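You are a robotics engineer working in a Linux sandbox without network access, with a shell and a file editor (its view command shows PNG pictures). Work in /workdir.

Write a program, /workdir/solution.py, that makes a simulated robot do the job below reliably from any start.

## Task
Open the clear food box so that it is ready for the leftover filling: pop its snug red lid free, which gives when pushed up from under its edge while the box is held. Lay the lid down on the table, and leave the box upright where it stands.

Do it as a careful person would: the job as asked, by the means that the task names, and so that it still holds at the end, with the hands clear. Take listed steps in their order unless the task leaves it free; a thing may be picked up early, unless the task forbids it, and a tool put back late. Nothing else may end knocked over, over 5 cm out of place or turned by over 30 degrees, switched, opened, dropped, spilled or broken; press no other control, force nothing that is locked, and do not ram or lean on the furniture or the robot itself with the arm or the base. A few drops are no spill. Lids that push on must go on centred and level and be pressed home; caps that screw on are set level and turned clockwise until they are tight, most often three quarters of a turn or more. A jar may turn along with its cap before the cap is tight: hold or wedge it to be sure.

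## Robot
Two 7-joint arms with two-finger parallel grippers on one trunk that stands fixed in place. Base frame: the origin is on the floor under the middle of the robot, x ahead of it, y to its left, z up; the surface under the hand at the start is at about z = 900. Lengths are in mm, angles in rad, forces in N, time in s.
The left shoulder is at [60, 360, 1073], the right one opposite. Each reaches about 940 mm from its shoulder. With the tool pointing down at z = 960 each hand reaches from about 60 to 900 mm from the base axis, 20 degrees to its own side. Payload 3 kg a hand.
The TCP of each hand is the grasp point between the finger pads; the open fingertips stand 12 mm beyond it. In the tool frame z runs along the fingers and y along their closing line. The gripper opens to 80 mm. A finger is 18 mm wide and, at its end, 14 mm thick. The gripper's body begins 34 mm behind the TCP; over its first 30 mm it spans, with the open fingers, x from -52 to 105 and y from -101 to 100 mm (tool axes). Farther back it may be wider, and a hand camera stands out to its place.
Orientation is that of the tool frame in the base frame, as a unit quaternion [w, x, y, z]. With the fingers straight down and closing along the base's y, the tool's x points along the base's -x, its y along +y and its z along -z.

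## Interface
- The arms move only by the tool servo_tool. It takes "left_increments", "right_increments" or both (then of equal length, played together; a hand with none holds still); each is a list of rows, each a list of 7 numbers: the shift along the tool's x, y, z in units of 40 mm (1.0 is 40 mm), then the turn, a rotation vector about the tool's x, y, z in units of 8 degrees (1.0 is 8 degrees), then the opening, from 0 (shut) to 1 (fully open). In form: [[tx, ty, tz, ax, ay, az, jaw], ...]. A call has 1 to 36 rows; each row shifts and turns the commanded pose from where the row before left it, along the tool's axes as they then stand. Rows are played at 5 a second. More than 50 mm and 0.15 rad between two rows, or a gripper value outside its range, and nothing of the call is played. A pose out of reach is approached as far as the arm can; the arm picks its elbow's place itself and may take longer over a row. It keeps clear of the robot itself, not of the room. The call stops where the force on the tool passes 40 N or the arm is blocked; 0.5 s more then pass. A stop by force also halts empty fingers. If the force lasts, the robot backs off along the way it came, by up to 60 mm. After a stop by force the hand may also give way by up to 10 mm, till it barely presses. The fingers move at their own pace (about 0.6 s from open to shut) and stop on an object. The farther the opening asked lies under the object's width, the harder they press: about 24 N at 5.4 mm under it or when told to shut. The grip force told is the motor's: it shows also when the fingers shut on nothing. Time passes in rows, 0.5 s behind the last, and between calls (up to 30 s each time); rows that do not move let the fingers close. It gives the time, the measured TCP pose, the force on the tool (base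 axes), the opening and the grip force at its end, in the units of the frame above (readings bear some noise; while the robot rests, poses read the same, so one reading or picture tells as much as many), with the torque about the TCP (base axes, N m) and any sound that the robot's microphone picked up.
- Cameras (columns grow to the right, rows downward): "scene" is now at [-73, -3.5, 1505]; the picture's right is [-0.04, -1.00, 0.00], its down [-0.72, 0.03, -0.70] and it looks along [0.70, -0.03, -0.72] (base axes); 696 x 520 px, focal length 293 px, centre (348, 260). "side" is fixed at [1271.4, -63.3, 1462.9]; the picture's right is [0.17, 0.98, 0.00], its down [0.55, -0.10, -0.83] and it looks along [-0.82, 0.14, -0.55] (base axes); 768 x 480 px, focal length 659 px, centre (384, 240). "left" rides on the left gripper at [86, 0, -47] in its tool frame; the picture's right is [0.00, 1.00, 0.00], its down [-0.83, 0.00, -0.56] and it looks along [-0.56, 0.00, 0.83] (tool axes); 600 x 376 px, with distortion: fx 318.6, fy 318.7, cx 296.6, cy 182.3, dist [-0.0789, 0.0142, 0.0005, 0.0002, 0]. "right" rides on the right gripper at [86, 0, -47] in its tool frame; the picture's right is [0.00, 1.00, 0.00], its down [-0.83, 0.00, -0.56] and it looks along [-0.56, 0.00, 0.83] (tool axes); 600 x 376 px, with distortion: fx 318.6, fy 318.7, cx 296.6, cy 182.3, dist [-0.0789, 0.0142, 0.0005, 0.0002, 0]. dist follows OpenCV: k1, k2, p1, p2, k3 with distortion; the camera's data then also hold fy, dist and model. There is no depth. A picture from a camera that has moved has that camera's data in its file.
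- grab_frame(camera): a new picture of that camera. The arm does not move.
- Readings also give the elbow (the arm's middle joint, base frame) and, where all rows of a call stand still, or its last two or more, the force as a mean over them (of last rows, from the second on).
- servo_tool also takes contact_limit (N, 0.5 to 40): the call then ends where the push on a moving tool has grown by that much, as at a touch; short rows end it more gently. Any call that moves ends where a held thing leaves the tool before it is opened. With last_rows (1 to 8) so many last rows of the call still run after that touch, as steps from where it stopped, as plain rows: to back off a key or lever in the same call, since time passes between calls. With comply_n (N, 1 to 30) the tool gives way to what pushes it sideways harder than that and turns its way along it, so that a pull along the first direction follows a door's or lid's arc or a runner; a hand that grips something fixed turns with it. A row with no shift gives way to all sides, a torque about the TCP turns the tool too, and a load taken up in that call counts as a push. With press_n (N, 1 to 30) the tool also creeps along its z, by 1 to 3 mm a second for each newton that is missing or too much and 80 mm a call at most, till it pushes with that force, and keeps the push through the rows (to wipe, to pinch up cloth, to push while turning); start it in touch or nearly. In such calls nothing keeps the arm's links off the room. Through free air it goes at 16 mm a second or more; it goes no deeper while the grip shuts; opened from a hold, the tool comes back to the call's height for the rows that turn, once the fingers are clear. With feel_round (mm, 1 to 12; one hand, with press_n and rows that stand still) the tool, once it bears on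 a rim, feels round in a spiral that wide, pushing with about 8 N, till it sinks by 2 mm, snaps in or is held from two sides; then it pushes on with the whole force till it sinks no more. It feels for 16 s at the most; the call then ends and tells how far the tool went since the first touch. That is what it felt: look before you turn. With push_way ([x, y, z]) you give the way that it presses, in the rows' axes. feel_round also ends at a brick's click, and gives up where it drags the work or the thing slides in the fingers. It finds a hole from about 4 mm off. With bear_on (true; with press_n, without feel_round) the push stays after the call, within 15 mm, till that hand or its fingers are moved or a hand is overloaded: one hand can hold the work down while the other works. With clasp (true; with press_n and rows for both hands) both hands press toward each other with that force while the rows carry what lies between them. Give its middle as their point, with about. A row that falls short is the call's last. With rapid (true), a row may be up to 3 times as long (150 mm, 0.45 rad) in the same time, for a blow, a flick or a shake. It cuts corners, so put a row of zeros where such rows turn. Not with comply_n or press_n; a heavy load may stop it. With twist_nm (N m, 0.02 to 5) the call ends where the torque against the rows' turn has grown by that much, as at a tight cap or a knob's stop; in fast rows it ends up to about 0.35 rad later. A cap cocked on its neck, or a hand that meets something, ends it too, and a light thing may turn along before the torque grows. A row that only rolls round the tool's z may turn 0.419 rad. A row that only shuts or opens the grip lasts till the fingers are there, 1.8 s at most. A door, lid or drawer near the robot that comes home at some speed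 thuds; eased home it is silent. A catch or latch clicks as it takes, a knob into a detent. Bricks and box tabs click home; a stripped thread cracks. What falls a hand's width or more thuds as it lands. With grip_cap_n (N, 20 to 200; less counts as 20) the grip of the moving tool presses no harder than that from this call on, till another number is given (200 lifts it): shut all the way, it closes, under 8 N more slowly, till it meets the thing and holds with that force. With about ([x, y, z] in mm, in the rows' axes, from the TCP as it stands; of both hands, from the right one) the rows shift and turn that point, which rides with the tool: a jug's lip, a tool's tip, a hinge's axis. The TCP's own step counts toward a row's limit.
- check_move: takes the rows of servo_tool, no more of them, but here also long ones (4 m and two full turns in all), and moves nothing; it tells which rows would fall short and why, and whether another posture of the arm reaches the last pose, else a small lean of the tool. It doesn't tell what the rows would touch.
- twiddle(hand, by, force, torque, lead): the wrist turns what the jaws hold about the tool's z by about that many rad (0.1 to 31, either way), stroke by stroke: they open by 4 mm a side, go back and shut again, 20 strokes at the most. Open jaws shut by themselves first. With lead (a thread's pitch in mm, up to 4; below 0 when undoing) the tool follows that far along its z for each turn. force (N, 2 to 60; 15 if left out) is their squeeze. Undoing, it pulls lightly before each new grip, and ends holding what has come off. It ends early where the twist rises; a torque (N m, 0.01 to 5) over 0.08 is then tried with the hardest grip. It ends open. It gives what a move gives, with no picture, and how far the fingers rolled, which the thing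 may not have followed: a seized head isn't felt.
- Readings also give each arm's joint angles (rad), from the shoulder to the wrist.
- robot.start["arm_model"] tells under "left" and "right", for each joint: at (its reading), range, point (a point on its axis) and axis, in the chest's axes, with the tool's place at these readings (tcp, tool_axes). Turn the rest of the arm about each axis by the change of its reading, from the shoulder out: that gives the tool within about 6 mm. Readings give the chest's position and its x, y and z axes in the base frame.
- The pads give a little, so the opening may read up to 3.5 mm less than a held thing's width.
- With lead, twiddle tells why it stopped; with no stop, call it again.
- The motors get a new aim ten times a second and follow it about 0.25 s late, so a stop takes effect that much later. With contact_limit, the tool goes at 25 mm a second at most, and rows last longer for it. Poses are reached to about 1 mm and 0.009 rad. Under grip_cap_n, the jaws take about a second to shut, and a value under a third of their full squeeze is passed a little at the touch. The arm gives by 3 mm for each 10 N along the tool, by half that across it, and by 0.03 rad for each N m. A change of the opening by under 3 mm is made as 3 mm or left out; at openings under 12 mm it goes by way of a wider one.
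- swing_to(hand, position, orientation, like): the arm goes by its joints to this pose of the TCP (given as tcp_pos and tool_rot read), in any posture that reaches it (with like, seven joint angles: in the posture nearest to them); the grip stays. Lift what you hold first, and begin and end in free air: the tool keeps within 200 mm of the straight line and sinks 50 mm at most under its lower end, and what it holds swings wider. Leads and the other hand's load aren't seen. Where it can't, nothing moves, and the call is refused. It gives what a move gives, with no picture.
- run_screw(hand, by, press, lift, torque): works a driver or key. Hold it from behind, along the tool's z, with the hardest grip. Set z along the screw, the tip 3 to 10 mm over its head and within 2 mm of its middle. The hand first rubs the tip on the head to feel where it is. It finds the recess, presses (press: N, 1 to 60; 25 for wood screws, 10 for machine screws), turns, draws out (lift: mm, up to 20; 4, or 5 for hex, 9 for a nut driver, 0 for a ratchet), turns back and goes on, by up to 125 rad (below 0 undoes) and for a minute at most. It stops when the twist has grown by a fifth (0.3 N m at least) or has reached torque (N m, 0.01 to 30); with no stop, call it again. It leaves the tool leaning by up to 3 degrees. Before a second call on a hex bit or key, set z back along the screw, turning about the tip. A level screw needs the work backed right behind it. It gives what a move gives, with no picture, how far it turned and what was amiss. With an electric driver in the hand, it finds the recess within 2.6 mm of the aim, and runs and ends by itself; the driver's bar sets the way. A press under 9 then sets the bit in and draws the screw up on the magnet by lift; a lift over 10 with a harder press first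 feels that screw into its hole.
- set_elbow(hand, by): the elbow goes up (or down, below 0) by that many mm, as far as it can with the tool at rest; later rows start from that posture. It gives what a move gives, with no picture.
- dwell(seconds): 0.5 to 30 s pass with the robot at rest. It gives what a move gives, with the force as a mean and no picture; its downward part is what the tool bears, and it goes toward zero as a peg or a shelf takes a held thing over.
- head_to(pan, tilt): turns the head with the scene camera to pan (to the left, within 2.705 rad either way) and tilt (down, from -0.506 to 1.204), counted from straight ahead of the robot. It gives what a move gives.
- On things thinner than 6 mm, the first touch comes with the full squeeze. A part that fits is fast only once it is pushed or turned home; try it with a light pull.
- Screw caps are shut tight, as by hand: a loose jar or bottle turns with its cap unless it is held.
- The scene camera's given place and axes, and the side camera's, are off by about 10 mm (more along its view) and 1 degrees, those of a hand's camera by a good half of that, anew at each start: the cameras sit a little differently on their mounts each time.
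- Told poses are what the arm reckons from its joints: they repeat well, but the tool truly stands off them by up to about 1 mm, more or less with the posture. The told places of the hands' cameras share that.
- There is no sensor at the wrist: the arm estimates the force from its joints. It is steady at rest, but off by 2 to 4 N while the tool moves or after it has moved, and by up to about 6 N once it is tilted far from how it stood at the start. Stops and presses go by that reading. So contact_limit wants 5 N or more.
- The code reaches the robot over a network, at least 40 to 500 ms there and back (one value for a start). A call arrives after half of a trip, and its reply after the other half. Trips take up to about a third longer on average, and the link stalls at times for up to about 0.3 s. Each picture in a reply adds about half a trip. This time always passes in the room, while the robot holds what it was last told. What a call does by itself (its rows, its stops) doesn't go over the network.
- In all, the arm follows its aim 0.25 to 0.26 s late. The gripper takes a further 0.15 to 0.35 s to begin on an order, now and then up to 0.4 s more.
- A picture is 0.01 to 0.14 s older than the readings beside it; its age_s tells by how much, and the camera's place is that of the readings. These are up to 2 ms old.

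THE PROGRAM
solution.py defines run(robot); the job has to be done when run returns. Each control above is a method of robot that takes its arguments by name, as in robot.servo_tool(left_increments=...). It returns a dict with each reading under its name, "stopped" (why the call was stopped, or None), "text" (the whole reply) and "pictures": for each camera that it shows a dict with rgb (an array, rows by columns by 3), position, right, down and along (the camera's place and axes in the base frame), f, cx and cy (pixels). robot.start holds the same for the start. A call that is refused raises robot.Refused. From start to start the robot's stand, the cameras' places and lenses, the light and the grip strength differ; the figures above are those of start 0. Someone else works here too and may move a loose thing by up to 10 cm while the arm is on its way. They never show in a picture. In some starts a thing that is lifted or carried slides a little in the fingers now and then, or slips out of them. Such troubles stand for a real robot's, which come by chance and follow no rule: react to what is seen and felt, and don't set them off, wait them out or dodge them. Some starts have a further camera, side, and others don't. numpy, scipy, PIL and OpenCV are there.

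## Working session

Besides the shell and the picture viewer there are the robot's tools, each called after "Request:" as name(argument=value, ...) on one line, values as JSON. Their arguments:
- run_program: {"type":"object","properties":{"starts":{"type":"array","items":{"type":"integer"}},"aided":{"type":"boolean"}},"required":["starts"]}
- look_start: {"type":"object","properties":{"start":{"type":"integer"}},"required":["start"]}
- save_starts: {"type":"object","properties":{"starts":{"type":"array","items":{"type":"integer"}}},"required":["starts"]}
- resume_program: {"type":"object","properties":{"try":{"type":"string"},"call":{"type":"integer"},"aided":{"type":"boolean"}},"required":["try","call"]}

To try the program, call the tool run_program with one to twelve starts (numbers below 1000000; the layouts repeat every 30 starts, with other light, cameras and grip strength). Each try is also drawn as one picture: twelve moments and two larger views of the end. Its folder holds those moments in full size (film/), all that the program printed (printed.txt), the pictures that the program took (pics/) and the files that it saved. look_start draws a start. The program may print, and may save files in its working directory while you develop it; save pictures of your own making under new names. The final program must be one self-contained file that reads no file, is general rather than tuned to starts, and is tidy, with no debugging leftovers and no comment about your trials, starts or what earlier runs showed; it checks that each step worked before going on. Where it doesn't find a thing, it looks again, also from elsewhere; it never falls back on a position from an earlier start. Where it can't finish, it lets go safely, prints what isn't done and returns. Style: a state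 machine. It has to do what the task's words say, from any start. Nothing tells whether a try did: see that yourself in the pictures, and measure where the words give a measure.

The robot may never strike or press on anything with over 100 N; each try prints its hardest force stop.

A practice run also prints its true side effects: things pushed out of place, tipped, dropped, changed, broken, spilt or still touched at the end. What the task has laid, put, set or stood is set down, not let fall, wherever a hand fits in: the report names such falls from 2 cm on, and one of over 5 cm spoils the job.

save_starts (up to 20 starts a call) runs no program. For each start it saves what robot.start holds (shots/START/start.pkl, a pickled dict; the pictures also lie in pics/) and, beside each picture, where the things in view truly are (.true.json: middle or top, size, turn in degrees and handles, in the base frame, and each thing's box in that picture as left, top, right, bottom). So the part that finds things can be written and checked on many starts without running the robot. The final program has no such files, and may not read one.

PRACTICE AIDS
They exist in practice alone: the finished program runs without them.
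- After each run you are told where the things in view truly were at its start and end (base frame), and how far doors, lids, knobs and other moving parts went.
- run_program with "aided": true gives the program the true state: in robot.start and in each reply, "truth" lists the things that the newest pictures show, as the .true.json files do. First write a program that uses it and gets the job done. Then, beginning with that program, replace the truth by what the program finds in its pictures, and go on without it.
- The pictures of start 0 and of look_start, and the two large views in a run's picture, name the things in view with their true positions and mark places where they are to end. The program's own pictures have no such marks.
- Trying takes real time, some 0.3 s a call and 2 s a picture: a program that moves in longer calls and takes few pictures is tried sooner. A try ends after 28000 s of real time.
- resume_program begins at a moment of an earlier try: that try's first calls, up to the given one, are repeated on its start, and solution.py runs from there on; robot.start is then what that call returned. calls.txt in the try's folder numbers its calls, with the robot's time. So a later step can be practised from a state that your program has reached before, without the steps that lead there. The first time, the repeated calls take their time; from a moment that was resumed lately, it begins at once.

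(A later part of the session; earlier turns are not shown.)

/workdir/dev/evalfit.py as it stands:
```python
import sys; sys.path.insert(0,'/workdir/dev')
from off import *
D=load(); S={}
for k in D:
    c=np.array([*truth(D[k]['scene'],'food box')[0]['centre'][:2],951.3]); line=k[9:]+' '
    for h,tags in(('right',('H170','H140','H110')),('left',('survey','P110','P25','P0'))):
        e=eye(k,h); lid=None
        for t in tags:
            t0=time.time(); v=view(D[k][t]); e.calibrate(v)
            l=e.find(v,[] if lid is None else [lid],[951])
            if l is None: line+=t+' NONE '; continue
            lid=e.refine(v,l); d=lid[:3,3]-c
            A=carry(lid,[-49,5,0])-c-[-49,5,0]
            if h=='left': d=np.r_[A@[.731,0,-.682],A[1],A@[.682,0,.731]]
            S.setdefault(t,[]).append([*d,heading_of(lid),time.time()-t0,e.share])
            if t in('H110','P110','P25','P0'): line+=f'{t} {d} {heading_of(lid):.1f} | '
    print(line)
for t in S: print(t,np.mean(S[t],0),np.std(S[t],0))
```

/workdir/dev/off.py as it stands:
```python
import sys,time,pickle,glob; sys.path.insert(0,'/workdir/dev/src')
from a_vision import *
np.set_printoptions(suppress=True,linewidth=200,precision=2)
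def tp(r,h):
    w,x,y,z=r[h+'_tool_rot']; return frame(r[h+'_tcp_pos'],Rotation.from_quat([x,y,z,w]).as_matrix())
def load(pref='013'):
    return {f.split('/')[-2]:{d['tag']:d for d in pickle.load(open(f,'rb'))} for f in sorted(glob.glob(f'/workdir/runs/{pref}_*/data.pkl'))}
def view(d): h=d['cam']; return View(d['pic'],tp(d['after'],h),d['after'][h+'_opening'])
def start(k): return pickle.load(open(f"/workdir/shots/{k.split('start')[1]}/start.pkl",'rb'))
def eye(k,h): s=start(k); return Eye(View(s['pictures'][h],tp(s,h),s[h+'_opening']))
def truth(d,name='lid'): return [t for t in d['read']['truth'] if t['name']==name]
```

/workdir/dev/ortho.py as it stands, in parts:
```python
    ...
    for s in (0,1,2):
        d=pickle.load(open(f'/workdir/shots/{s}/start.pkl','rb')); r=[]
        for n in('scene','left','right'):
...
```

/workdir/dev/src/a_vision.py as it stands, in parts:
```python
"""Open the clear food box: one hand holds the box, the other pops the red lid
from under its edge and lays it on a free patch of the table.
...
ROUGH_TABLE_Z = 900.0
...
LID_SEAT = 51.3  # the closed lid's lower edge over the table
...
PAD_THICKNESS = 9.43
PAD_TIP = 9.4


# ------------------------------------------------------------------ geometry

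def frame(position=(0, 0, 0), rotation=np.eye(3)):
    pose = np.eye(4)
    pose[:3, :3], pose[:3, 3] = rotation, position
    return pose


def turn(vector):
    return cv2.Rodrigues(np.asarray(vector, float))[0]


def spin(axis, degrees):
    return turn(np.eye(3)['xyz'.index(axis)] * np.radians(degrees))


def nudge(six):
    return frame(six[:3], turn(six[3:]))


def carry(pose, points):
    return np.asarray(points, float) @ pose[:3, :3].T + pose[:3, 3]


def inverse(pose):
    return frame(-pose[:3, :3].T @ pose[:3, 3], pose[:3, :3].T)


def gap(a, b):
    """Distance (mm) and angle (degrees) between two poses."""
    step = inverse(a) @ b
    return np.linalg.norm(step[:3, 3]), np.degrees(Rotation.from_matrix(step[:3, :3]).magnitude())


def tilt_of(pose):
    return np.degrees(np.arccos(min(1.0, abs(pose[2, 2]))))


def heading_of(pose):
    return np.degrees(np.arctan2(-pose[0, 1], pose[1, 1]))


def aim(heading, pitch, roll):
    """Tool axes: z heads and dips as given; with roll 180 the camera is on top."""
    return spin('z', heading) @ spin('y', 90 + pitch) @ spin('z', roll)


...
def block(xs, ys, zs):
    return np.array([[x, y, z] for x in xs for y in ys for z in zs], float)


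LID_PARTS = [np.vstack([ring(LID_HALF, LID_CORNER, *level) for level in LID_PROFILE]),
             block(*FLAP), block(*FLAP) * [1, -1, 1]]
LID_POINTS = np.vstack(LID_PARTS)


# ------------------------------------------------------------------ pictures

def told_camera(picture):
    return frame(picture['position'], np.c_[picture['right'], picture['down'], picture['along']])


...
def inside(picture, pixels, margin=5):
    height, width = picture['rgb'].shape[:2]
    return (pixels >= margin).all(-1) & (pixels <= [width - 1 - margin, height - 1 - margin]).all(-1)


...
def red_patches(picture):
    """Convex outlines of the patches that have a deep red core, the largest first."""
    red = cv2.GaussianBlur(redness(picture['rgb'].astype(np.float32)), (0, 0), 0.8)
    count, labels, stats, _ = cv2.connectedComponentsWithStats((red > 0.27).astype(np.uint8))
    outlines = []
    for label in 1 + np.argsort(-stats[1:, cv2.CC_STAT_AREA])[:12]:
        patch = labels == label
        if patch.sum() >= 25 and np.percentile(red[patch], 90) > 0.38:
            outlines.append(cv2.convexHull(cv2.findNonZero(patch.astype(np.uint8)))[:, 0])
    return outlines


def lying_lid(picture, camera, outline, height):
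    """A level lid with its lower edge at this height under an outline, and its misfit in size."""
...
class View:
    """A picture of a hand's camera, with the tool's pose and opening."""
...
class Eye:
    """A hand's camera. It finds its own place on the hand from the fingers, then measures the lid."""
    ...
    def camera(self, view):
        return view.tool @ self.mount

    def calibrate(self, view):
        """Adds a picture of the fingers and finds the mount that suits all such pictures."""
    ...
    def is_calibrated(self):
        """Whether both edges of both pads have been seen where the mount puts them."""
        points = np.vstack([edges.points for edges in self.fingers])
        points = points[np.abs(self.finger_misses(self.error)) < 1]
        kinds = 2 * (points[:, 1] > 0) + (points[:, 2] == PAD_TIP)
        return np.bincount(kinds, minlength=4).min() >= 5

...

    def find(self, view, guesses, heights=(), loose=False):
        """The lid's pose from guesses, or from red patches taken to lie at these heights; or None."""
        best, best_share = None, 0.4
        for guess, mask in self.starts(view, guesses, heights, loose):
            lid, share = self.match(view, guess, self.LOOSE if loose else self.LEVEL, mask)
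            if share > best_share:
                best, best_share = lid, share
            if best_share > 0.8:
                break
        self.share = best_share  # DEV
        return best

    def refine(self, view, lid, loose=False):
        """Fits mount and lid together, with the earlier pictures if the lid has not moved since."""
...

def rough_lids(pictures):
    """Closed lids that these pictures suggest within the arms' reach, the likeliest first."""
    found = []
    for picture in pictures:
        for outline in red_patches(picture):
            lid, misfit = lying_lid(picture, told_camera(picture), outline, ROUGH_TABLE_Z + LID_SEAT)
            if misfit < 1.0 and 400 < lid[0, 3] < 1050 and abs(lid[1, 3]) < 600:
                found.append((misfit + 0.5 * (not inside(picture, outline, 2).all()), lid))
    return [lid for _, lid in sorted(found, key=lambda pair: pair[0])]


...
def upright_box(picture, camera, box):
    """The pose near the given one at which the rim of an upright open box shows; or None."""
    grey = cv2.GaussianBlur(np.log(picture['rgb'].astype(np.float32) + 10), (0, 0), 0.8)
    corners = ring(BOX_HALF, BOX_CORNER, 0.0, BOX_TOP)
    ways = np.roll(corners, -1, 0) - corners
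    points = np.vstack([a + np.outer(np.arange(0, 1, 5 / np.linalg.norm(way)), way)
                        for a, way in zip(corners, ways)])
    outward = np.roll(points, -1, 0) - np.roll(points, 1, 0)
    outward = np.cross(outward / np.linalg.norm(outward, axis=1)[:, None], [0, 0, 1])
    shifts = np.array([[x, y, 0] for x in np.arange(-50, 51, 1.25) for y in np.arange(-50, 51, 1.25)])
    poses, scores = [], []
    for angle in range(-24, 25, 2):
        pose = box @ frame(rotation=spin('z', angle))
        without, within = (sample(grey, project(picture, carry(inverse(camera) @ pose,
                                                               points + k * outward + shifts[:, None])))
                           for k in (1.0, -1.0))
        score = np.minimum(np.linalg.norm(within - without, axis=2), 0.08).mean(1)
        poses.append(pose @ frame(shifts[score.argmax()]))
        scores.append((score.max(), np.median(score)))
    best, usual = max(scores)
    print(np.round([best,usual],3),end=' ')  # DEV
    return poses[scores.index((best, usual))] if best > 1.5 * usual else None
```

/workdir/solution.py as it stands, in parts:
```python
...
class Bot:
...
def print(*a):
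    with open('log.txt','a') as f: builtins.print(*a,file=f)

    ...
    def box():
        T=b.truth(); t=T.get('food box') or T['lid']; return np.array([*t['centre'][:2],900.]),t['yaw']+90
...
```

View /tmp/a.png

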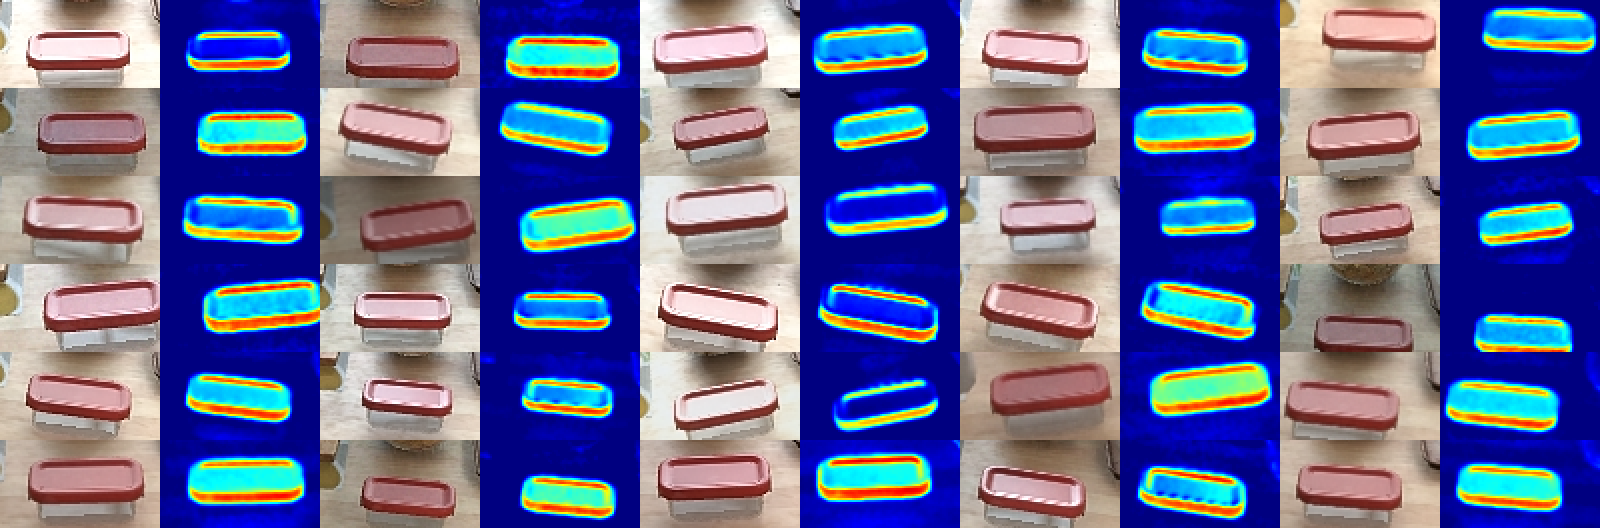

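```bash
cd /workdir; python - <<'E'
p='dev/src/a_vision.py'; s=open(p).read()
s=s.replace("""    count, labels, stats, _ = cv2.connectedComponentsWithStats((red > 0.27).astype(np.uint8))
""","""    red -= np.median(red)
    mask = cv2.morphologyEx((red > 0.18).astype(np.uint8), cv2.MORPH_CLOSE, np.ones((9, 9), np.uint8))
    _, labels, stats, _ = cv2.connectedComponentsWithStats(mask)
""").replace("np.percentile(red[patch], 90) > 0.38","np.percentile(red[patch], 95) > 0.33")
s=s.replace('''def rough_lids(pictures):
    """Closed lids that these pictures suggest within the arms' reach, the likeliest first."""
    found = []
    for picture in pictures:
        for outline in red_patches(picture):
            lid, misfit = lying_lid(picture, told_camera(picture), outline, ROUGH_TABLE_Z + LID_SEAT)
            if misfit < 1.0 and 400 < lid[0, 3] < 1050 and abs(lid[1, 3]) < 600:
                found.append((misfit + 0.5 * (not inside(picture, outline, 2).all()), lid))
    return [lid for _, lid in sorted(found, key=lambda pair: pair[0])]
''','''def rough_lid(picture):
    """The red patch near the robot that is most like the closed lid in size, as a rough pose; or None."""
    best, best_misfit = None, 0.9
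    for outline in red_patches(picture):
        lid, misfit = lying_lid(picture, told_camera(picture), outline, ROUGH_TABLE_Z + LID_SEAT)
        if misfit < best_misfit and 400 < lid[0, 3] < 1050 and abs(lid[1, 3]) < 600:
            best, best_misfit = lid, misfit
    return best
''')
s=s.replace("    print(np.round([best,usual],3),end=' ')  # DEV\n","").replace("best > 1.5 * usual","best > max(0.055, 1.6 * usual)")
s=s.replace("np.arange(-50, 51, 1.25) for y in np.arange(-50, 51, 1.25)","np.arange(-45, 46, 1.5) for y in np.arange(-45, 46, 1.5)").replace("range(-24, 25, 2)","range(-24, 25, 3)")
open(p,'w').write(s)
E
cat > /tmp/m3.py <<'E'
import sys,json; sys.path.insert(0,'/workdir/dev')
from off import *
for s in range(30):
    d=pickle.load(open(f'/workdir/shots/{s}/start.pkl','rb'))
    T=[t for n in('scene','side','left','right') for t in json.load(open(f'/workdir/shots/{s}/pics/000_{n}.true.json'))['things'] if t['name'] in('lid','food box')][0]['centre']
    f=lambda l: '-' if l is None else str((*np.round(l[:3,3]-[*T[:2],951]).astype(int).tolist(),round(heading_of(l)))).replace(' ','')
    o=[f(rough_lid(d['pictures']['scene']))]
    for h in('left','right'):
        v=View(d['pictures'][h],tp(d,h),80); e=Eye(v); o.append(f(e.find(v,[],[951]))+'%.2f'%e.share+'c'*int(e.is_calibrated()))
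    print(s,*o,end=' ;\n'if s%2 else ' ; ')
E
python /tmp/m3.py; python dev/evalfit.py | tail -7
cat > dev/src/b_control.py <<'E'


# ------------------------------------------------------------------ the robot

class Link:
    """Calls the robot and keeps its newest readings and the sounds it has heard."""

    def __init__(self, robot):
        self.robot, self.readings, self.sounds = robot, robot.start, ''

    def call(self, control, **arguments):
        """True if the call ran to its end."""
        try:
            self.readings = getattr(self.robot, control)(**arguments)
        except self.robot.Refused:
            return False
        self.sounds += ' ' + str(self.readings.get('heard', ''))
        return not self.readings['stopped']

    def picture(self, camera):
        return self.robot.grab_frame(camera=camera)['pictures'][camera]


class Hand:
    """One arm with its gripper and its camera."""

    def __init__(self, link, name):
        self.link, self.name = link, name
        self.side = 1 if name == 'left' else -1
        self.asked = min(self.opening, FULL_OPENING)
        self.eye = None

    def reading(self, key):
        return self.link.readings[f'{self.name}_{key}']

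    @property
    def pose(self):
        w, x, y, z = self.reading('tool_rot')
        return frame(self.reading('tcp_pos'), Rotation.from_quat([x, y, z, w]).as_matrix())

    @property
    def opening(self):
        return self.reading('opening')

    @property
    def upward_force(self):
        return self.reading('wrist_force')[2]

    @property
    def holds(self):
        return self.asked == 0 and self.opening > 2

    def play(self, rows, **options):
        for first in range(0, len(rows), 36):
            part = [[float(v) for v in (*row, self.asked / FULL_OPENING)] for row in rows[first:first + 36]]
            if not self.link.call('servo_tool', **{f'{self.name}_increments': part}, **options):
                return False
        return True

    def move(self, *goals, step=30, **options):
        """Goes straight through these poses, so many mm a row. True if it reached the last."""
        rows, now = [], self.pose
        for goal in goals:
            shift = goal[:3, 3] - now[:3, 3]
            twist = Rotation.from_matrix(now[:3, :3].T @ goal[:3, :3]).as_rotvec()
            count = int(max(np.linalg.norm(shift) / step, np.linalg.norm(twist) / min(0.12, step / 80))) + 1
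            for k in range(count):
                axes = now[:3, :3] @ turn(twist * k / count)
                rows.append([*(shift @ axes / count / 40), *(twist / count / np.radians(8))])
            now = goal
        return self.play(rows, **options) and np.less(gap(self.pose, now), (8, 4)).all()

    def place(self, goal, step):
        """Like move, but takes out what is left of the error."""
        for _ in range(3):
            if not self.move(goal, step=step):
                return False
            if gap(self.pose, goal)[0] < 0.7:
                break
        return True

    def swing(self, goal, posture):
        """Goes by the joints; the posture is given for the left arm and mirrored for the right."""
        x, y, z, w = Rotation.from_matrix(goal[:3, :3]).as_quat().tolist()
        like = [angle * (1 if joint % 2 else self.side) for joint, angle in enumerate(posture)]
        return self.link.call('swing_to', hand=self.name, position=goal[:3, 3].tolist(),
                              orientation=[w, x, y, z], like=like)

    def grip(self, opening):
        self.asked = opening
        self.play([[0] * 6] * 3)

    def look(self):
        """A picture at rest. An empty hand also uses it to place its camera."""
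        self.link.call('dwell', seconds=0.5)
        view = View(self.link.picture(self.name), self.pose, self.opening)
        if self.eye is None:
            self.eye = Eye(view)
        elif not self.holds:
            self.eye.calibrate(view)
        return view

    def measure_lid(self, guess, loose=False):
        """The lid's pose from a new picture, or None."""
        view = self.look()
        lid = self.eye.find(view, [guess], [guess[2, 3]], loose)
        return None if lid is None else self.eye.refine(view, facing_away(lid), loose)


def facing_away(lid):
    """The same lid, with its x pointing away from the robot."""
    return lid if lid[0, 0] >= 0 else lid @ frame(rotation=spin('z', 180))


def raised(pose, height):
    return frame([0, 0, height]) @ pose


def backed(pose, distance):
    return pose @ frame([0, 0, -distance])


def lowest(pose, points):
    return carry(pose, points)[:, 2].min()


# ------------------------------------------------------------------ the job

class Job:
    """The state machine. Each state is a method that returns the next state, or None at the end.

    side is +1 when the right hand holds the box by its right end and the left
    hand takes the lid, and -1 when the hands have changed roles.
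    """

    TRIES = 5

    def __init__(self, robot):
        self.link = Link(robot)
        self.left, self.right = Hand(self.link, 'left'), Hand(self.link, 'right')
        self.side = 1
        self.box = self.lid = self.spot = self.lid_in_hand = None
        self.depth = PINCH_DEPTH
        self.visits = {}
        self.to_do = ['the lid is not popped free', 'the lid is not seen lying on the table',
                      'the box is not seen open and upright in its place']

    def run(self):
        state = self.find_box
        while state is not None:
            self.visits[state] = self.visits.get(state, 0) + 1
            state = state() if self.visits[state] <= self.TRIES else self.give_up()
        print('Not done: ' + '; '.join(self.to_do) + '.' if self.to_do else
              'Done: the box stands open in its place and its lid lies on the table.')

    def achieved(self, word):
        self.to_do = [item for item in self.to_do if word not in item]

    @property
    def holder(self):
        return self.right if self.side > 0 else self.left

    @property
    def opener(self):
        return self.left if self.side > 0 else self.right

    @property
    def table_z(self):
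        return self.box[2, 3]

    def set_closed_lid(self, lid):
        self.lid = facing_away(lid)
        self.box = frame(self.lid[:3, 3] - [0, 0, LID_SEAT], spin('z', heading_of(self.lid)))

    # Poses of the hands.

    def hold_pose(self, distance, height, side=None):
        """At the box's end, with the fingers along its long walls and under the lid."""
        side = side or self.side
        return self.box @ frame([0, -side * distance, height], aim(90 * side, HOLD_PITCH, 180))

    def survey_pose(self, shift=(0, 0, 0)):
        """High in front of the box, where the opener's camera sees it and the table beside it."""
        offset = np.add(SURVEY, shift) * [1, self.side, 1]
        return frame(self.box[:3, 3] + offset, self.box[:3, :3] @ aim(0, 60, 90 * self.side))

    def pinch_pose(self):
        """Slanting, with one fingertip just under the lid's near edge and the other over its rim."""
        axes = aim(0, PINCH_PITCH, 90 * self.side)
        edge = np.array([-49.0, 5.0 * self.side, -0.3])
        up = axes[:, 1] * np.sign(axes[2, 1])
        return self.lid @ frame(edge + PINCH_WIDTH / 2 * up + (self.depth - FINGERTIP) * axes[:, 2], axes)

    def lay_pose(self):
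        """With the held lid touching the spot, as flat as the table lets the hand go."""
        for slope in range(45):
            lid = self.spot @ frame(rotation=spin('y', slope))
            lid = raised(lid, self.table_z - lowest(lid, LID_POINTS))
            tool = lid @ inverse(self.lid_in_hand)
            if lowest(tool, HAND_POINTS) > self.table_z + HAND_CLEARANCE:
                break
        return tool

    # States.

    def find_box(self):
        """Looks for the closed box with all cameras, then again from other places."""
        for lookout, pan in LOOKOUTS[min(1, self.visits[self.find_box] - 1):]:
            if lookout is not None:
                for hand in (self.left, self.right):
                    self.withdraw(hand, lookout)
                self.link.call('head_to', pan=pan, tilt=0.7)
            lids = []
            for hand in (self.left, self.right):
                view = hand.look()
                lids.append(hand.eye.find(view, [], [ROUGH_TABLE_Z + LID_SEAT]))
            lids = [lid for lid in lids if lid is not None] or [rough_lid(self.link.picture('scene'))]
            if lids[0] is not None:
                self.set_closed_lid(lids[-1])
                return self.hold_box
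        return self.give_up

    def hold_box(self):
        """Closes in on the box's end, looking at each stage, and grips it."""
        self.side = min((1, -1), key=self.stretch)
        hand = self.holder
        hand.grip(FULL_OPENING)
        if not hand.swing(self.hold_pose(*HOLD_STAGES[0]), HOLD_POSTURE):
            return self.find_box
        for stage in HOLD_STAGES:
            if not hand.move(self.hold_pose(*stage)):
                return self.back_off
            before, lid = self.lid, hand.measure_lid(self.lid)
            if lid is None:
                return self.find_box
            self.set_closed_lid(lid)
            if not np.less(gap(before, lid), (25, 8)).all():
                return self.back_off
        if not (hand.eye.is_calibrated() and hand.place(self.hold_pose(*HOLD_STAGES[-1]), 4)
                and hand.move(self.hold_pose(90, HOLD[1]), step=8)
                and hand.move(self.hold_pose(*HOLD), step=4)):
            return self.back_off
        hand.grip(0)
        return self.survey if self.box_is_held() else self.back_off

    def back_off(self):
        """Leaves the box in order to come at it afresh."""
        self.leave_box()
        if self.holder is not (self.right if min((1, -1), key=self.stretch) > 0 else self.left):
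            return self.find_box
        return self.hold_box

    def survey(self):
        """The opener confirms the box's place and picks a spot for the lid."""
        hand = self.opener
        for shift in SURVEY_SHIFTS:
            if not hand.swing(self.survey_pose(shift), PINCH_POSTURE):
                continue
            lid = hand.measure_lid(self.lid)
            if lid is None:
                continue
            if not np.less(gap(self.lid, lid), (15, 6)).all():
                self.leave_box()
                return self.find_box
            view = hand.eye.lid_views[0]
            self.spot, cluttered = free_spot(view.picture, hand.eye.camera(view), self.box, self.side)
            if cluttered < 0.12 and hand.eye.is_calibrated():
                return self.pinch_lid
        return self.give_up

    def pinch_lid(self):
        """Brings one finger under the lid's edge, looking at each stage, and shuts the hand."""
        hand = self.opener
        hand.asked = PINCH_OPENING
        loose = tilt_of(self.lid) > 0.5
        for distance, aside in PINCH_STAGES:
            if not hand.move(backed(self.pinch_pose(), distance) @ frame([aside, 0, 0])):
                return self.locate_lid
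            lid = hand.measure_lid(self.lid, loose)
            if lid is None:
                return self.locate_lid
            self.lid = lid
        if hand.place(self.pinch_pose(), 5):
            hand.grip(0)
            if PINCH_RANGE[0] < hand.opening < PINCH_RANGE[1]:
                return self.pop_lid
            self.depth += 1.2 if hand.opening <= PINCH_RANGE[0] else -1.2
        self.leave_lid()
        return self.locate_lid

    def pop_lid(self):
        """Pushes the lid's edge up till the lid comes free and clears the box's rim."""
        hand, start = self.opener, self.opener.pose
        self.lid_in_hand = inverse(start) @ self.lid
        self.link.sounds = ''
        at_rest = self.tension()
        for height, step in POP_STAGES:
            rose = hand.move(raised(start, height), step=step, contact_limit=25)
            if not hand.holds:
                self.leave_lid()
                return self.locate_lid
            if not (rose and self.box_is_held() and self.tension() - at_rest < 6):
                break
        else:
            seen = self.check_grip()
            if 'pop' in self.link.sounds or seen and tilt_of(hand.pose @ self.lid_in_hand) < 8:
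                self.achieved('popped')
                return self.carry_lid
        hand.move(start, step=3, contact_limit=15)
        self.leave_lid()
        self.depth -= 1.0
        return self.locate_lid

    def carry_lid(self):
        """Takes the lid clear of the box and down to just over the spot."""
        hand = self.opener
        lid = hand.pose @ self.lid_in_hand
        over = frame([*(self.spot - lid)[:2, 3], 0]) @ hand.pose
        if hand.move(over, raised(self.lay_pose(), 10), step=12, contact_limit=12) or hand.holds:
            return self.lay_lid
        self.leave_lid()
        return self.locate_lid

    def lay_lid(self):
        """Sets the lid on the table and lets go."""
        hand = self.opener
        self.check_grip()
        hand.move(self.lay_pose(), step=3, contact_limit=7)
        self.lid = raised(self.spot, 4)
        self.leave_lid()
        return self.locate_lid

    def locate_lid(self):
        """Sees where the lid is now, from several places if need be, and goes on from there."""
        hand = self.opener
        for shift in SURVEY_SHIFTS:
            hand.move(self.survey_pose(np.add(shift, (0, -60, -30))))
            view = hand.look()
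            lid = hand.eye.find(view, [self.lid], self.table_z + np.array([4, LID_SEAT, 30]), loose=True)
            if lid is not None:
                break
        else:
            return self.give_up
        self.lid = hand.eye.refine(view, facing_away(lid), loose=True)
        if self.lid[2, 3] < self.table_z + 14 and tilt_of(self.lid) < 9:
            self.achieved('popped')
            self.achieved('lying')
            return self.check_box
        if np.less(gap(self.lid, raised(self.box, LID_SEAT)), (12, 8)).all():
            return self.pinch_lid
        return self.give_up

    def check_box(self):
        """Lets go of the box and sees that it stands open where it stood."""
        self.leave_box()
        hand = self.holder
        for stage in (HOLD_STAGES[0], (150, 150), (210, 230)):
            hand.move(self.hold_pose(*stage))
            view = hand.look()
            if upright_box(view.picture, hand.eye.camera(view), self.box) is not None:
                self.achieved('upright')
                break
        return None

    def give_up(self):
        """Frees both hands without letting anything fall."""
        if self.opener.holds and self.lid_in_hand is not None:
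            self.opener.move(self.lay_pose(), step=6, contact_limit=7)
            self.leave_lid()
        if self.holder.holds:
            self.leave_box()
        return None

    # Steps that the states share.

    def stretch(self, side):
        """How far the holder's wrist would be from its shoulder; the right hand is favoured."""
        wrist = backed(self.hold_pose(*HOLD, side), 210)[:3, 3]
        return np.linalg.norm(wrist - SHOULDER * [1, -side, 1]) - 15 * side

    def box_is_held(self):
        return self.holder.holds and BOX_GRIP[0] < self.holder.opening < BOX_GRIP[1]

    def tension(self):
        """The upright pull between the two hands."""
        self.link.call('dwell', seconds=0.5)
        return (self.holder.upward_force - self.opener.upward_force) / 2

    def check_grip(self):
        """Sees how the lid sits in the opener's fingers now. True if it was seen."""
        hand = self.opener
        view = hand.look()
        lid = hand.eye.find(view, [view.tool @ self.lid_in_hand], loose=True)
        if lid is not None:
            self.lid_in_hand = inverse(view.tool) @ lid
        return lid is not None

    def leave_lid(self):
        """Opens the opener, draws its lower finger out from under the lid, and rises."""
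        hand = self.opener
        hand.grip(RELEASE_OPENING)
        way = hand.pose[:3, 2] * [-1, -1, 0]
        out = frame(16 * way + [0, 0, 3]) @ hand.pose
        hand.move(out, step=4)
        hand.move(frame(40 * way + [0, 0, 90]) @ out)

    def leave_box(self):
        """Opens the holder, draws it back along the box, and rises."""
        hand = self.holder
        hand.grip(FULL_OPENING)
        if hand.pose[2, 3] < self.table_z + 100:
            way = hand.pose[:3, 2] * [-1, -1, 0]
            out = frame(60 * way) @ hand.pose
            hand.move(out, step=8)
            hand.move(raised(out, 130))

    def withdraw(self, hand, lookout):
        """Lifts a hand and takes it to a place from which it looks down on the table."""
        hand.move(raised(hand.pose, max(0, ROUGH_TABLE_Z + 200 - hand.pose[2, 3])))
        hand.swing(frame(np.multiply(lookout, [1, hand.side, 1]), aim(0, 90, 0)), LOOKOUT_POSTURE)


def run(robot):
    Job(robot).run()
E
python - <<'E'
p='/workdir/dev/src/a_vision.py'; s=open(p).read()
s=s.replace('''PAD_TIP = 9.4
''','''PAD_TIP = 9.4

# The robot.
SHOULDER = np.array([60.0, 360.0, 1073.0])
FULL_OPENING = 80.0
FINGERTIP = 12.0
HAND_CLEARANCE = 6.0

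# Looking for the box: places of the left hand (the right one opposite) and the head's pan.
LOOKOUTS = [(None, None), ((600, 200, 1230), 0.0), ((540, 430, 1230), 0.5), ((470, 250, 1300), -0.5)]
LOOKOUT_POSTURE = [0.0, -0.1, 0.0, 1.9, 0.0, 1.3, 0.0]

# Holding the box: (distance from its middle, height over the table) of the TCP.
HOLD_STAGES = [(190, 190), (140, 70), (110, 33)]
HOLD = (63, 33)
HOLD_PITCH = 26
HOLD_POSTURE = [-0.16, 0.89, -0.15, 1.28, -1.13, 1.03, -1.16]
BOX_GRIP = (72.0, 79.3)

# Taking the lid.
SURVEY = (-170, 230, 230)
SURVEY_SHIFTS = [(0, 0, 0), (-30, 50, 50), (30, -40, 60)]
PINCH_STAGES = [(110, 35), (45, 10), (18, 0)]  # (back along the fingers, toward the camera)
PINCH_PITCH = 43
PINCH_POSTURE = [0.36, 0.47, 0.07, 1.79, -1.2, 0.5, 0.0]
PINCH_DEPTH = 3.3  # of the lower fingertip past the lid's edge; more would catch the box too
PINCH_WIDTH = 20.6
PINCH_OPENING = 40.0
PINCH_RANGE = (17.0, 20.3)
RELEASE_OPENING = 32.0
POP_STAGES = [(14, 2), (28, 4)]  # (height, mm a row)
''').replace('''LID_POINTS = np.vstack(LID_PARTS)
''','''LID_POINTS = np.vstack(LID_PARTS)
HAND_POINTS = np.vstack([block((-18, 18), (-101, 101), (-34,)), block((-52, 105), (-20, 20), (-34,)),
                         block((-9, 9), (-24, 24), (FINGERTIP,))])
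''')
open(p,'w').write(s)
E
cat > dev/src/z_dev.py <<'E'


# ---- DEV logging
import builtins, pickle, traceback
np.set_printoptions(suppress=True,linewidth=200,precision=1)
def log(*a):
    with open('log.txt','a') as f: builtins.print(*a,file=f)
def _truth(r):
    T={t['name']:t for t in r.get('truth',[])}
    return ' '.join(f"{n[:4]}{[int(v) for v in T[n]['centre']]}y{T[n]['yaw']+90:.0f}t{T[n]['tilt']}" for n in('food box','lid') if n in T).replace(', ',',')
def _p(T): return 'None' if T is None else f"{T[:3,3]} h{heading_of(T):.1f} t{tilt_of(T):.1f}"
def wrap(cls,name,post,pre=None):
    f=getattr(cls,name)
    def g(s,*a,**k):
        if pre: pre(s,*a,**k)
        r=f(s,*a,**k); post(s,r,*a,**k); return r
    g.__name__=name; setattr(cls,name,g)
def _hand(s,what,r,goal=None):
    L=s.link.readings; e='' if goal is None else f"err{s.pose[:3,3]-goal[:3,3]}"
    log(f"  {L['time']} {s.name[0]} {what} {'' if r or r is None else 'FAIL'} {s.pose[:3,3]} {e} F{L[s.name+'_wrist_force']} op{s.opening}",L['stopped'] or '',L.get('heard',''),_truth(L))
wrap(Hand,'move',lambda s,r,*g,**k:_hand(s,'move',r,g[-1]))
wrap(Hand,'swing',lambda s,r,g,p:_hand(s,'swing',r,g))
wrap(Hand,'grip',lambda s,r,o:_hand(s,f'grip{o:.0f} g{s.reading("grip_force")}',r))
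VIEWS=[]
wrap(Hand,'look',lambda s,r:VIEWS.append((s.name,r.picture,r.tool,r.opening,s.holds,_truth(s.link.readings))))
wrap(Eye,'find',lambda s,r,*a,**k:log(f'    find#{len(VIEWS)-1}',_p(r),f'share {s.share:.2f} cal {s.is_calibrated()}'))
wrap(Eye,'refine',lambda s,r,*a,**k:log('    refine',_p(r),'n',len(s.lid_views),'mount',s.error[:3],np.degrees(s.error[3:])))
wrap(Job,'tension',lambda s,r:log('    tension %.1f'%r))
for _n in [n for n in 'find_box hold_box back_off survey pinch_lid pop_lid carry_lid lay_lid locate_lid fetch_lid check_box give_up'.split() if hasattr(Job,n)]:
    wrap(Job,_n,lambda s,r:None,lambda s,_n=_n:log('STATE',_n))
_fs=free_spot
def free_spot(*a):
    r=_fs(*a); log('    spot',(inverse(a[2])@r[0])[:2,3],'%.3f'%r[1]); return r
_ub=upright_box
def upright_box(*a):
    r=_ub(*a); log('    box',_p(r)); return r
#HOOK
def run(robot):
    try:
        j=Job(robot); j.run(); log('END',j.to_do)
    except Exception: log(traceback.format_exc()); raise
    finally: pickle.dump(VIEWS,open('views.pkl','wb'))
E
cat > dev/build.sh <<'E'
#!/bin/bash
# build.sh dev [hookfile] | final
cd /workdir
if [ "$1" = final ]; then cat dev/src/a_vision.py dev/src/b_control.py | grep -v '# DEV' > solution.py
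else cat dev/src/a_vision.py dev/src/b_control.py dev/src/z_dev.py $2 > solution.py; fi
python -c "import solution" && wc -l solution.py
E
chmod +x dev/build.sh; dev/build.sh dev
```

```text
0 (-10,3,0,-2) (-2,-2,-2,0)0.72c (5,8,-5,-1)0.75c ; 1 (-28,-1,0,2) (14,-5,-13,0)0.74c (-1,4,-6,0)0.84c ;
2 (-2,16,0,0) (-2,-3,1,0)0.68c (1,0,-1,0)0.61c ; 3 (-17,9,0,0) (11,-8,-15,0)0.89c (2,0,1,-1)0.86c ;
4 (56,-28,0,-2) (3,-4,0,0)0.65c (2,5,-3,0)0.94c ; 5 (6,-15,0,-1) (4,-8,0,0)0.78c (0,0,-3,0)0.84c ;
6 (15,13,0,-2) (16,-6,-14,0)0.69c (-2,2,-1,0)0.94c ; 7 (30,-2,0,0) -0.40c (1,3,-6,0)0.71c ;
8 (22,11,0,0) (-2,-2,-2,0)0.79c (1,3,-2,-1)0.91c ; 9 (1,-3,0,1) (1,-4,4,0)0.74c (2,4,-3,-1)0.94c ;
10 (11,-2,0,0) (5,-6,-9,-1)0.72c (3,4,-1,-1)0.98c ; 11 (-8,-22,0,2) (4,-2,-2,1)0.74c (0,3,-2,0)0.71c ;
12 (-1,-10,0,2) (19,-5,-12,1)0.88c (0,2,1,0)0.62c ; 13 (21,-15,0,-6) (13,-8,-9,0)0.88c (15,6,-13,0)0.80c ;
14 (-4,-8,0,0) (8,-3,-4,0)0.79c (1,0,-1,0)0.86c ; 15 (11,-32,0,1) (2,-1,-3,0)0.67c (4,5,-7,0)0.94c ;
16 (-3,-1,0,2) (6,-4,-6,-1)0.85c (2,2,-3,0)0.62c ; 17 (-2,5,0,-1) (1,-4,-4,1)0.94c -0.40c ;
18 (5,5,0,-2) (8,-9,-7,1)0.59c (0,1,1,0)0.93c ; 19 (-73,-2,0,-1) (10,-14,-14,0)0.75c -0.40c ;
20 (3,7,0,-1) (10,-7,-14,0)0.87c (-2,1,-1,0)0.79c ; 21 (11,-11,0,-2) (8,-7,-9,0)0.79 -0.40c ;
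22 (-54,-6,0,-2) (5,-5,-6,0)0.82c (8,4,-9,0)0.90c ; 23 (28,-14,0,0) (52,25,-1,72)0.53c (3,3,-3,0)0.67c ;
24 (-22,27,0,-2) (0,-6,-5,0)0.92c (0,2,-3,0)0.77c ; 25 (18,-5,0,-4) (6,-6,-5,0)0.80c (8,8,-18,0)0.89c ;
26 (-31,-13,0,-1) (2,-5,-4,0)0.86c (11,8,-15,0)0.67c ; 27 (28,13,0,1) (6,-5,-6,0)0.85c (0,0,-3,0)0.84c ;
28 (-13,15,0,-2) (1,-2,-3,0)0.88c (3,3,-2,0)0.96c ; 29 (-2,22,0,-1) (7,-3,-4,0)0.67c (3,2,-7,-1)0.96c ;
H170 [0.09 0.19 0.94 0.01 0.29 0.99] [0.43 0.46 0.91 0.15 0.01 0.02]
H140 [ 0.08 -0.22  0.45 -0.    0.3   0.99] [0.23 0.31 0.68 0.08 0.01 0.02]
H110 [ 0.08 -0.35  0.45 -0.03  0.33  0.95] [0.11 0.37 0.5  0.06 0.02 0.05]
survey [-0.07 -0.5  -0.83 -0.01  0.29  0.86] [0.91 1.27 1.49 0.42 0.02 0.04]
P110 [ 0.19 -0.11 -0.5   0.11  0.31  0.75] [0.51 0.67 0.45 0.21 0.03 0.06]
P25 [ 0.06 -0.27 -0.41  0.12  0.36  0.7 ] [0.5  0.5  0.42 0.18 0.02 0.04]
P0 [ 0.03 -0.3  -0.42  0.18  0.39  0.7 ] [0.5  0.55 0.45 0.15 0.02 0.06]
973 solution.py
```

```bash
cd /workdir; python - <<'E'
p='dev/src/a_vision.py'; s=open(p).read()
s=s.replace("def find(self, view, guesses, heights=(), loose=False):","def find(self, view, guesses, heights=(), loose=False, least_share=0.4):").replace("best, best_share = None, 0.4\n","best, best_share = None, least_share\n")
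open(p,'w').write(s)
p='dev/src/b_control.py'; s=open(p).read()
s=s.replace("[ROUGH_TABLE_Z + LID_SEAT]))","[ROUGH_TABLE_Z + LID_SEAT], least_share=0.65))")
open(p,'w').write(s)
E
dev/build.sh dev
```

```text
973 solution.py
```

Request:
run_program(starts=[0,19], aided=true)

```text
start 0: the program ran to its end; ended at 89 s after 58 calls; force stops 0; side effects: none; picture: runs/014_start0/film.png
truly, at the start (base frame, mm): food box middle [780.0, 50.0, 930.0], turned -90.0 degrees; lid middle [780.0, 50.0, 959.0], turned -90.0 degrees
truly, at the end (base frame, mm): food box middle [780.0, 50.0, 930.0], turned -90.0 degrees; lid middle [665.0, 89.0, 913.0], turned -90.0 degrees; right table drawer middle [829.0, -250.0, 778.0], slid to 0.0 (shut 0.0, open 360.0); stained baking tray middle [1089.0, -310.0, 912.0], turned -89.0 degrees; glass mixing bowl middle [1103.0, 52.0, 951.0], turned -90.0 degrees; pumpkin filling middle [1098.0, 51.0, 932.0]; left table drawer middle [829.0, 350.0, 778.0], slid to 0.0 (shut 0.0, open 360.0); burnt pumpkin scrap middle [1182.0, -176.0, 904.0], turned -90.0 degrees
truly, parts that move: right table drawer slides from 0 (shut) to 360 (open) mm: 0 at the start, 0 to 0 on the way, 0 at the end; left table drawer slides from 0 (shut) to 360 (open) mm: 0 at the start, 0 to 0 on the way, 0 at the end
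Done: the box stands open in its place and its lid lies on the table.

start 19: the program ran to its end; ended at 74 s after 58 calls; force stops 0; side effects: none; picture: runs/014_start19/film.png
truly, at the start (base frame, mm): food box middle [830.0, 0.0, 930.0], turned -90.0 degrees; lid middle [830.0, 0.0, 959.0], turned -90.0 degrees
truly, at the end (base frame, mm): food box middle [830.0, 0.0, 930.0], turned -90.0 degrees; lid middle [715.0, 41.0, 913.0], turned -90.0 degrees; right table drawer middle [879.0, -300.0, 778.0], slid to 0.0 (shut 0.0, open 360.0); stained baking tray middle [1139.0, -360.0, 912.0], turned -89.0 degrees; glass mixing bowl middle [1152.0, 2.0, 951.0], turned -90.0 degrees; pumpkin filling middle [1148.0, 1.0, 932.0]; left table drawer middle [879.0, 300.0, 778.0], slid to 0.0 (shut 0.0, open 360.0); burnt pumpkin scrap middle [1232.0, -226.0, 904.0], turned -90.0 degrees
truly, parts that move: right table drawer slides from 0 (shut) to 360 (open) mm: 0 at the start, 0 to 0 on the way, 0 at the end; left table drawer slides from 0 (shut) to 360 (open) mm: 0 at the start, 0 to 0 on the way, 0 at the end
Done: the box stands open in its place and its lid lies on the table.
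```

```bash
cd /workdir; cat runs/014_start0/log.txt | tr -s ' ' | cut -c1-190
```

```text
STATE find_box
 find#0 [777.6 48.4 948.9] h0.2 t0.0 share 0.72 cal True
 find#1 [785.1 58.2 945.3] h-0.7 t0.0 share 0.77 cal True
STATE hold_box
 5.8 r grip80 g0.1 [ 572. -151. 1212.9] F[-0.1, -0.2, -0.2] op80.0 food[780,50,930]y0t0 lid[780,50,959]y0t0
 8.3 r swing [ 782.9 -132.3 1083.1] err[ 0.3 -0.5 -0.9] F[-2.7, 1.3, -2.2] op80.0 food[780,50,930]y0t0 lid[780,50,959]y0t0
 9.3 r move [ 782.6 -131.1 1084.8] err[-0. 0.7 0.8] F[-1.4, 0.9, -1.6] op80.0 food[780,50,930]y0t0 lid[780,50,959]y0t0
 find#2 [781.6 49. 951.3] h-0.2 t0.0 share 0.96 cal True
 refine [781.4 49.5 953.1] h-0.2 t0.0 n 1 mount [-8.6 1.3 3.8] [ 0.5 -0.1 0.2]
 13.7 r move [782. -90.3 972.2] err[1. 0.2 0.4] F[-2.2, 1.4, -1.4] op80.0 food[780,50,930]y0t0 lid[780,50,959]y0t0
 find#3 [781.4 48.9 952.2] h-0.3 t0.0 share 0.95 cal True
 refine [781.3 48.9 952.2] h-0.2 t0.0 n 2 mount [-8.4 1. 3.9] [ 0.2 -0.2 0.2]
 17.4 r move [779.9 -61. 933.8] err[-1. 0.1 -0.1] F[-2.7, 0.2, -1.2] op80.0 food[780,50,930]y0t0 lid[780,50,959]y0t0
 find#4 [780.5 48.8 952.6] h-0.1 t0.1 share 0.91 cal True
 refine [780.5 48.9 952.2] h-0.1 t0.0 n 3 mount [-7.8 0.9 3.8] [ 0.2 -0.5 0.4]
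 20.7 r move [780.6 -60.3 934. ] err[0.3 0.8 0.1] F[-2.7, 0.0, -1.1] op80.0 food[780,50,930]y0t0 lid[780,50,959]y0t0
 21.8 r move [780.3 -61.5 933.8] err[ 0. -0.4 -0.1] F[-2.6, 0.2, -0.6] op80.0 food[780,50,930]y0t0 lid[780,50,959]y0t0
 23.3 r move [780.2 -41.1 933.7] err[-0.1 0. -0.2] F[-2.5, 0.6, -1.0] op80.0 food[780,50,930]y0t0 lid[780,50,959]y0t0
 25.6 r move [780.7 -14.2 934.1] err[ 0.3 -0.1 0.2] F[-1.7, -0.1, -0.9] op80.0 food[780,50,930]y0t0 lid[780,50,959]y0t0
 27.7 r grip0 g24.4 [780.3 -14.5 934.2] F[-2.2, 0.1, -0.5] op77.8 food[780,50,930]y0t0 lid[780,50,959]y0t0
STATE survey
 30.4 l swing [ 610.8 278.8 1131.4] err[ 0.3 -0.1 0.5] F[-3.2, 0.3, -2.6] op80.0 food[780,50,930]y0t0 lid[780,50,959]y0t0
 find#5 [780.6 50.9 947.5] h0.1 t0.0 share 0.86 cal True
 refine [780.1 51.3 948.8] h0.3 t0.0 n 1 mount [ 1.1 -0.7 -3.7] [-0.1 0. -0.3]
 spot [-116. 40.] 0.016
STATE pinch_lid
 35.2 l move [ 651.4 89.1 1039.9] err[-0.4 -0.1 -0.5] F[-2.0, 0.0, -0.4] op40.0 food[780,50,930]y0t0 lid[780,50,959]y0t0
 find#6 [780.5 51. 949. ] h0.1 t0.0 share 0.68 cal True
 refine [779.5 50.5 950.1] h0.2 t0.0 n 2 mount [ 1. -1.2 -3.4] [-0.4 0.1 -0.3]
 38.9 l move [697.6 64.4 993.7] err[-0.6 -0.8 -0.2] F[-1.0, -1.3, -0.9] op40.0 food[780,50,930]y0t0 lid[780,50,959]y0t0
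 find#7 [779.9 50.5 950. ] h0.3 t0.0 share 0.71 cal True
 refine [779.3 49.8 950.7] h0.2 t0.0 n 3 mount [ 0.9 -1.6 -3.2] [-0.7 0.1 -0.3]
 42.3 l move [718.2 55.2 977.2] err[0.4 0.6 1.1] F[-0.6, -0.4, -2.1] op40.0 food[779,50,930]y0t0 lid[779,50,959]y0t0
 find#8 [780.1 49.9 949.7] h0.3 t0.1 share 0.76 cal True
 refine [779.4 50.1 950.7] h0.3 t0.0 n 4 mount [ 0.9 -1.5 -3.2] [-0.6 0.2 -0.3]
 46.3 l move [731.3 54.1 964.6] err[ 0.3 -0.7 0.8] F[-2.5, 0.3, -3.0] op40.0 food[780,50,930]y0t0 lid[780,50,959]y0t0
 47.4 l move [731.5 54.8 963.8] err[ 0.5 -0. -0. ] F[-2.3, 0.2, -2.3] op40.0 food[780,50,930]y0t0 lid[780,50,959]y0t0
 49.2 l grip0 g23.7 [731.6 55.1 964.5] F[-1.0, 0.7, 0.9] op19.5 food[779,50,930]y0t0 lid[779,50,959]y0t0
STATE pop_lid
 tension -0.6
 53.1 l move [731. 54.5 977.6] err[-0.6 -0.6 -0.9] F[-1.7, -0.9, -2.5] op19.5 pop food[780,50,930]y0t0 lid[779,50,971]y0t2
 tension 1.0
 56.1 l move [731.1 55.2 992.9] err[-0.5 0.1 0.4] F[-0.3, 0.0, -2.6] op19.5 food[780,50,930]y0t0 lid[780,50,987]y0t1
 tension 1.0
 find#9 [777.1 50.1 979.4] h0.2 t2.6 share 0.76 cal True
STATE carry_lid
 66.9 l move [622.3 94. 949.4] err[-0.1 -0.4 0.4] F[-2.2, 0.0, -3.1] op19.2 food[780,50,930]y0t0 lid[668,89,933]y0t14
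STATE lay_lid
 find#10 [664.8 89.1 925.8] h0.2 t14.9 share 0.66 cal True
 70.6 l move [622.2 94.5 939.6] err[ 0. -0.1 -0.1] F[-1.8, -0.1, -2.5] op19.2 food[780,50,930]y0t0 lid[668,89,923]y0t14
 72.5 l grip32 g0.0 [622.2 94.6 939.6] F[-1.8, 0.2, -2.5] op32.3 food[780,50,930]y0t0 lid[665,89,913]y0t3
 73.9 l move [613.2 95.1 942.1] err[ 0.2 0.4 -0.5] F[-1.1, 0.4, -2.5] op32.3 food[780,50,930]y0t0 lid[665,89,913]y0t3
 75.6 l move [ 591. 94.3 1033.4] err[ 1. -0.7 0.8] F[-0.5, 0.8, -2.0] op32.3 food[780,50,930]y0t0 lid[665,89,913]y0t3
STATE locate_lid
 77.5 l move [ 610.5 219.3 1100.9] err[-0. 0.4 -0. ] F[-1.6, -0.4, -1.0] op32.3 food[780,50,930]y0t0 lid[665,89,913]y0t3
 find#11 [665.1 92. 904.8] h0.4 t4.2 share 0.87 cal True
 refine [665.1 92. 904.4] h0.4 t4.6 n 1 mount [ 0.9 -0.7 -3.7] [-0.1 0.1 -0.3]
STATE check_box
 81.2 r grip80 g0.1 [780.6 -14.2 934.2] F[-2.6, 0.8, -0.6] op80.0 food[780,50,930]y0t0 lid[665,89,913]y0t3
 83.5 r move [780.2 -68. 934.2] err[-0.2 0.1 0. ] F[-1.6, 0.8, -0.3] op80.0 food[780,50,930]y0t0 lid[665,89,913]y0t3
 85.4 r move [ 780.8 -67.8 1063.2] err[ 0.4 0.3 -1. ] F[-2.1, 0.1, 0.3] op80.0 food[780,50,930]y0t0 lid[665,89,913]y0t3
 86.9 r move [ 780.2 -140.8 1091.5] err[0.1 0.3 0.6] F[-1.4, 1.1, -0.1] op80.0 food[780,50,930]y0t0 lid[665,89,913]y0t3
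 box [782. 48.9 900.9] h-0.1 t0.0
END []
```

```bash
cd /workdir; python - <<'E'
p='dev/src/b_control.py'; s=open(p).read()
s=s.replace("""        if hand.move(over, raised(self.lay_pose(), 10), step=12, contact_limit=12) or hand.holds:
            return self.lay_lid
""","""        hand.move(over, raised(self.lay_pose(), 12), step=12)
        if hand.holds:
            return self.lay_lid
""")
open(p,'w').write(s)
E
dev/build.sh dev
cat > dev/sum.sh <<'E'
#!/bin/bash
# one line per run: states, openings, stops
for d in /workdir/runs/$1*/; do
echo "$(basename $d): $(grep STATE $d/log.txt | cut -c7-10 | tr '\n' ' ')| $(grep -E 'grip0' $d/log.txt | grep -oE ' g[0-9.]+|op[0-9.]+' | tr '\n' ' ')| ten $(grep tension $d/log.txt | awk '{print $2}' | tr '\n' ' ')| pop $(grep -c ' pop ' $d/log.txt) FAIL $(grep -c FAIL $d/log.txt) None $(grep -c None $d/log.txt) | $(grep spot $d/log.txt | tr -s ' ') | minshare $(grep -oE 'share [0-9.]+' $d/log.txt | tail -n +3 | sort | head -1 | cut -c7-) | $(awk '/STATE lay_lid/{f=1} f&&/find/{print $NF==""?"":$(NF-4); exit}' $d/log.txt) $(tail -1 $d/log.txt)"
done
E
chmod +x dev/sum.sh
```

```text
974 solution.py
```

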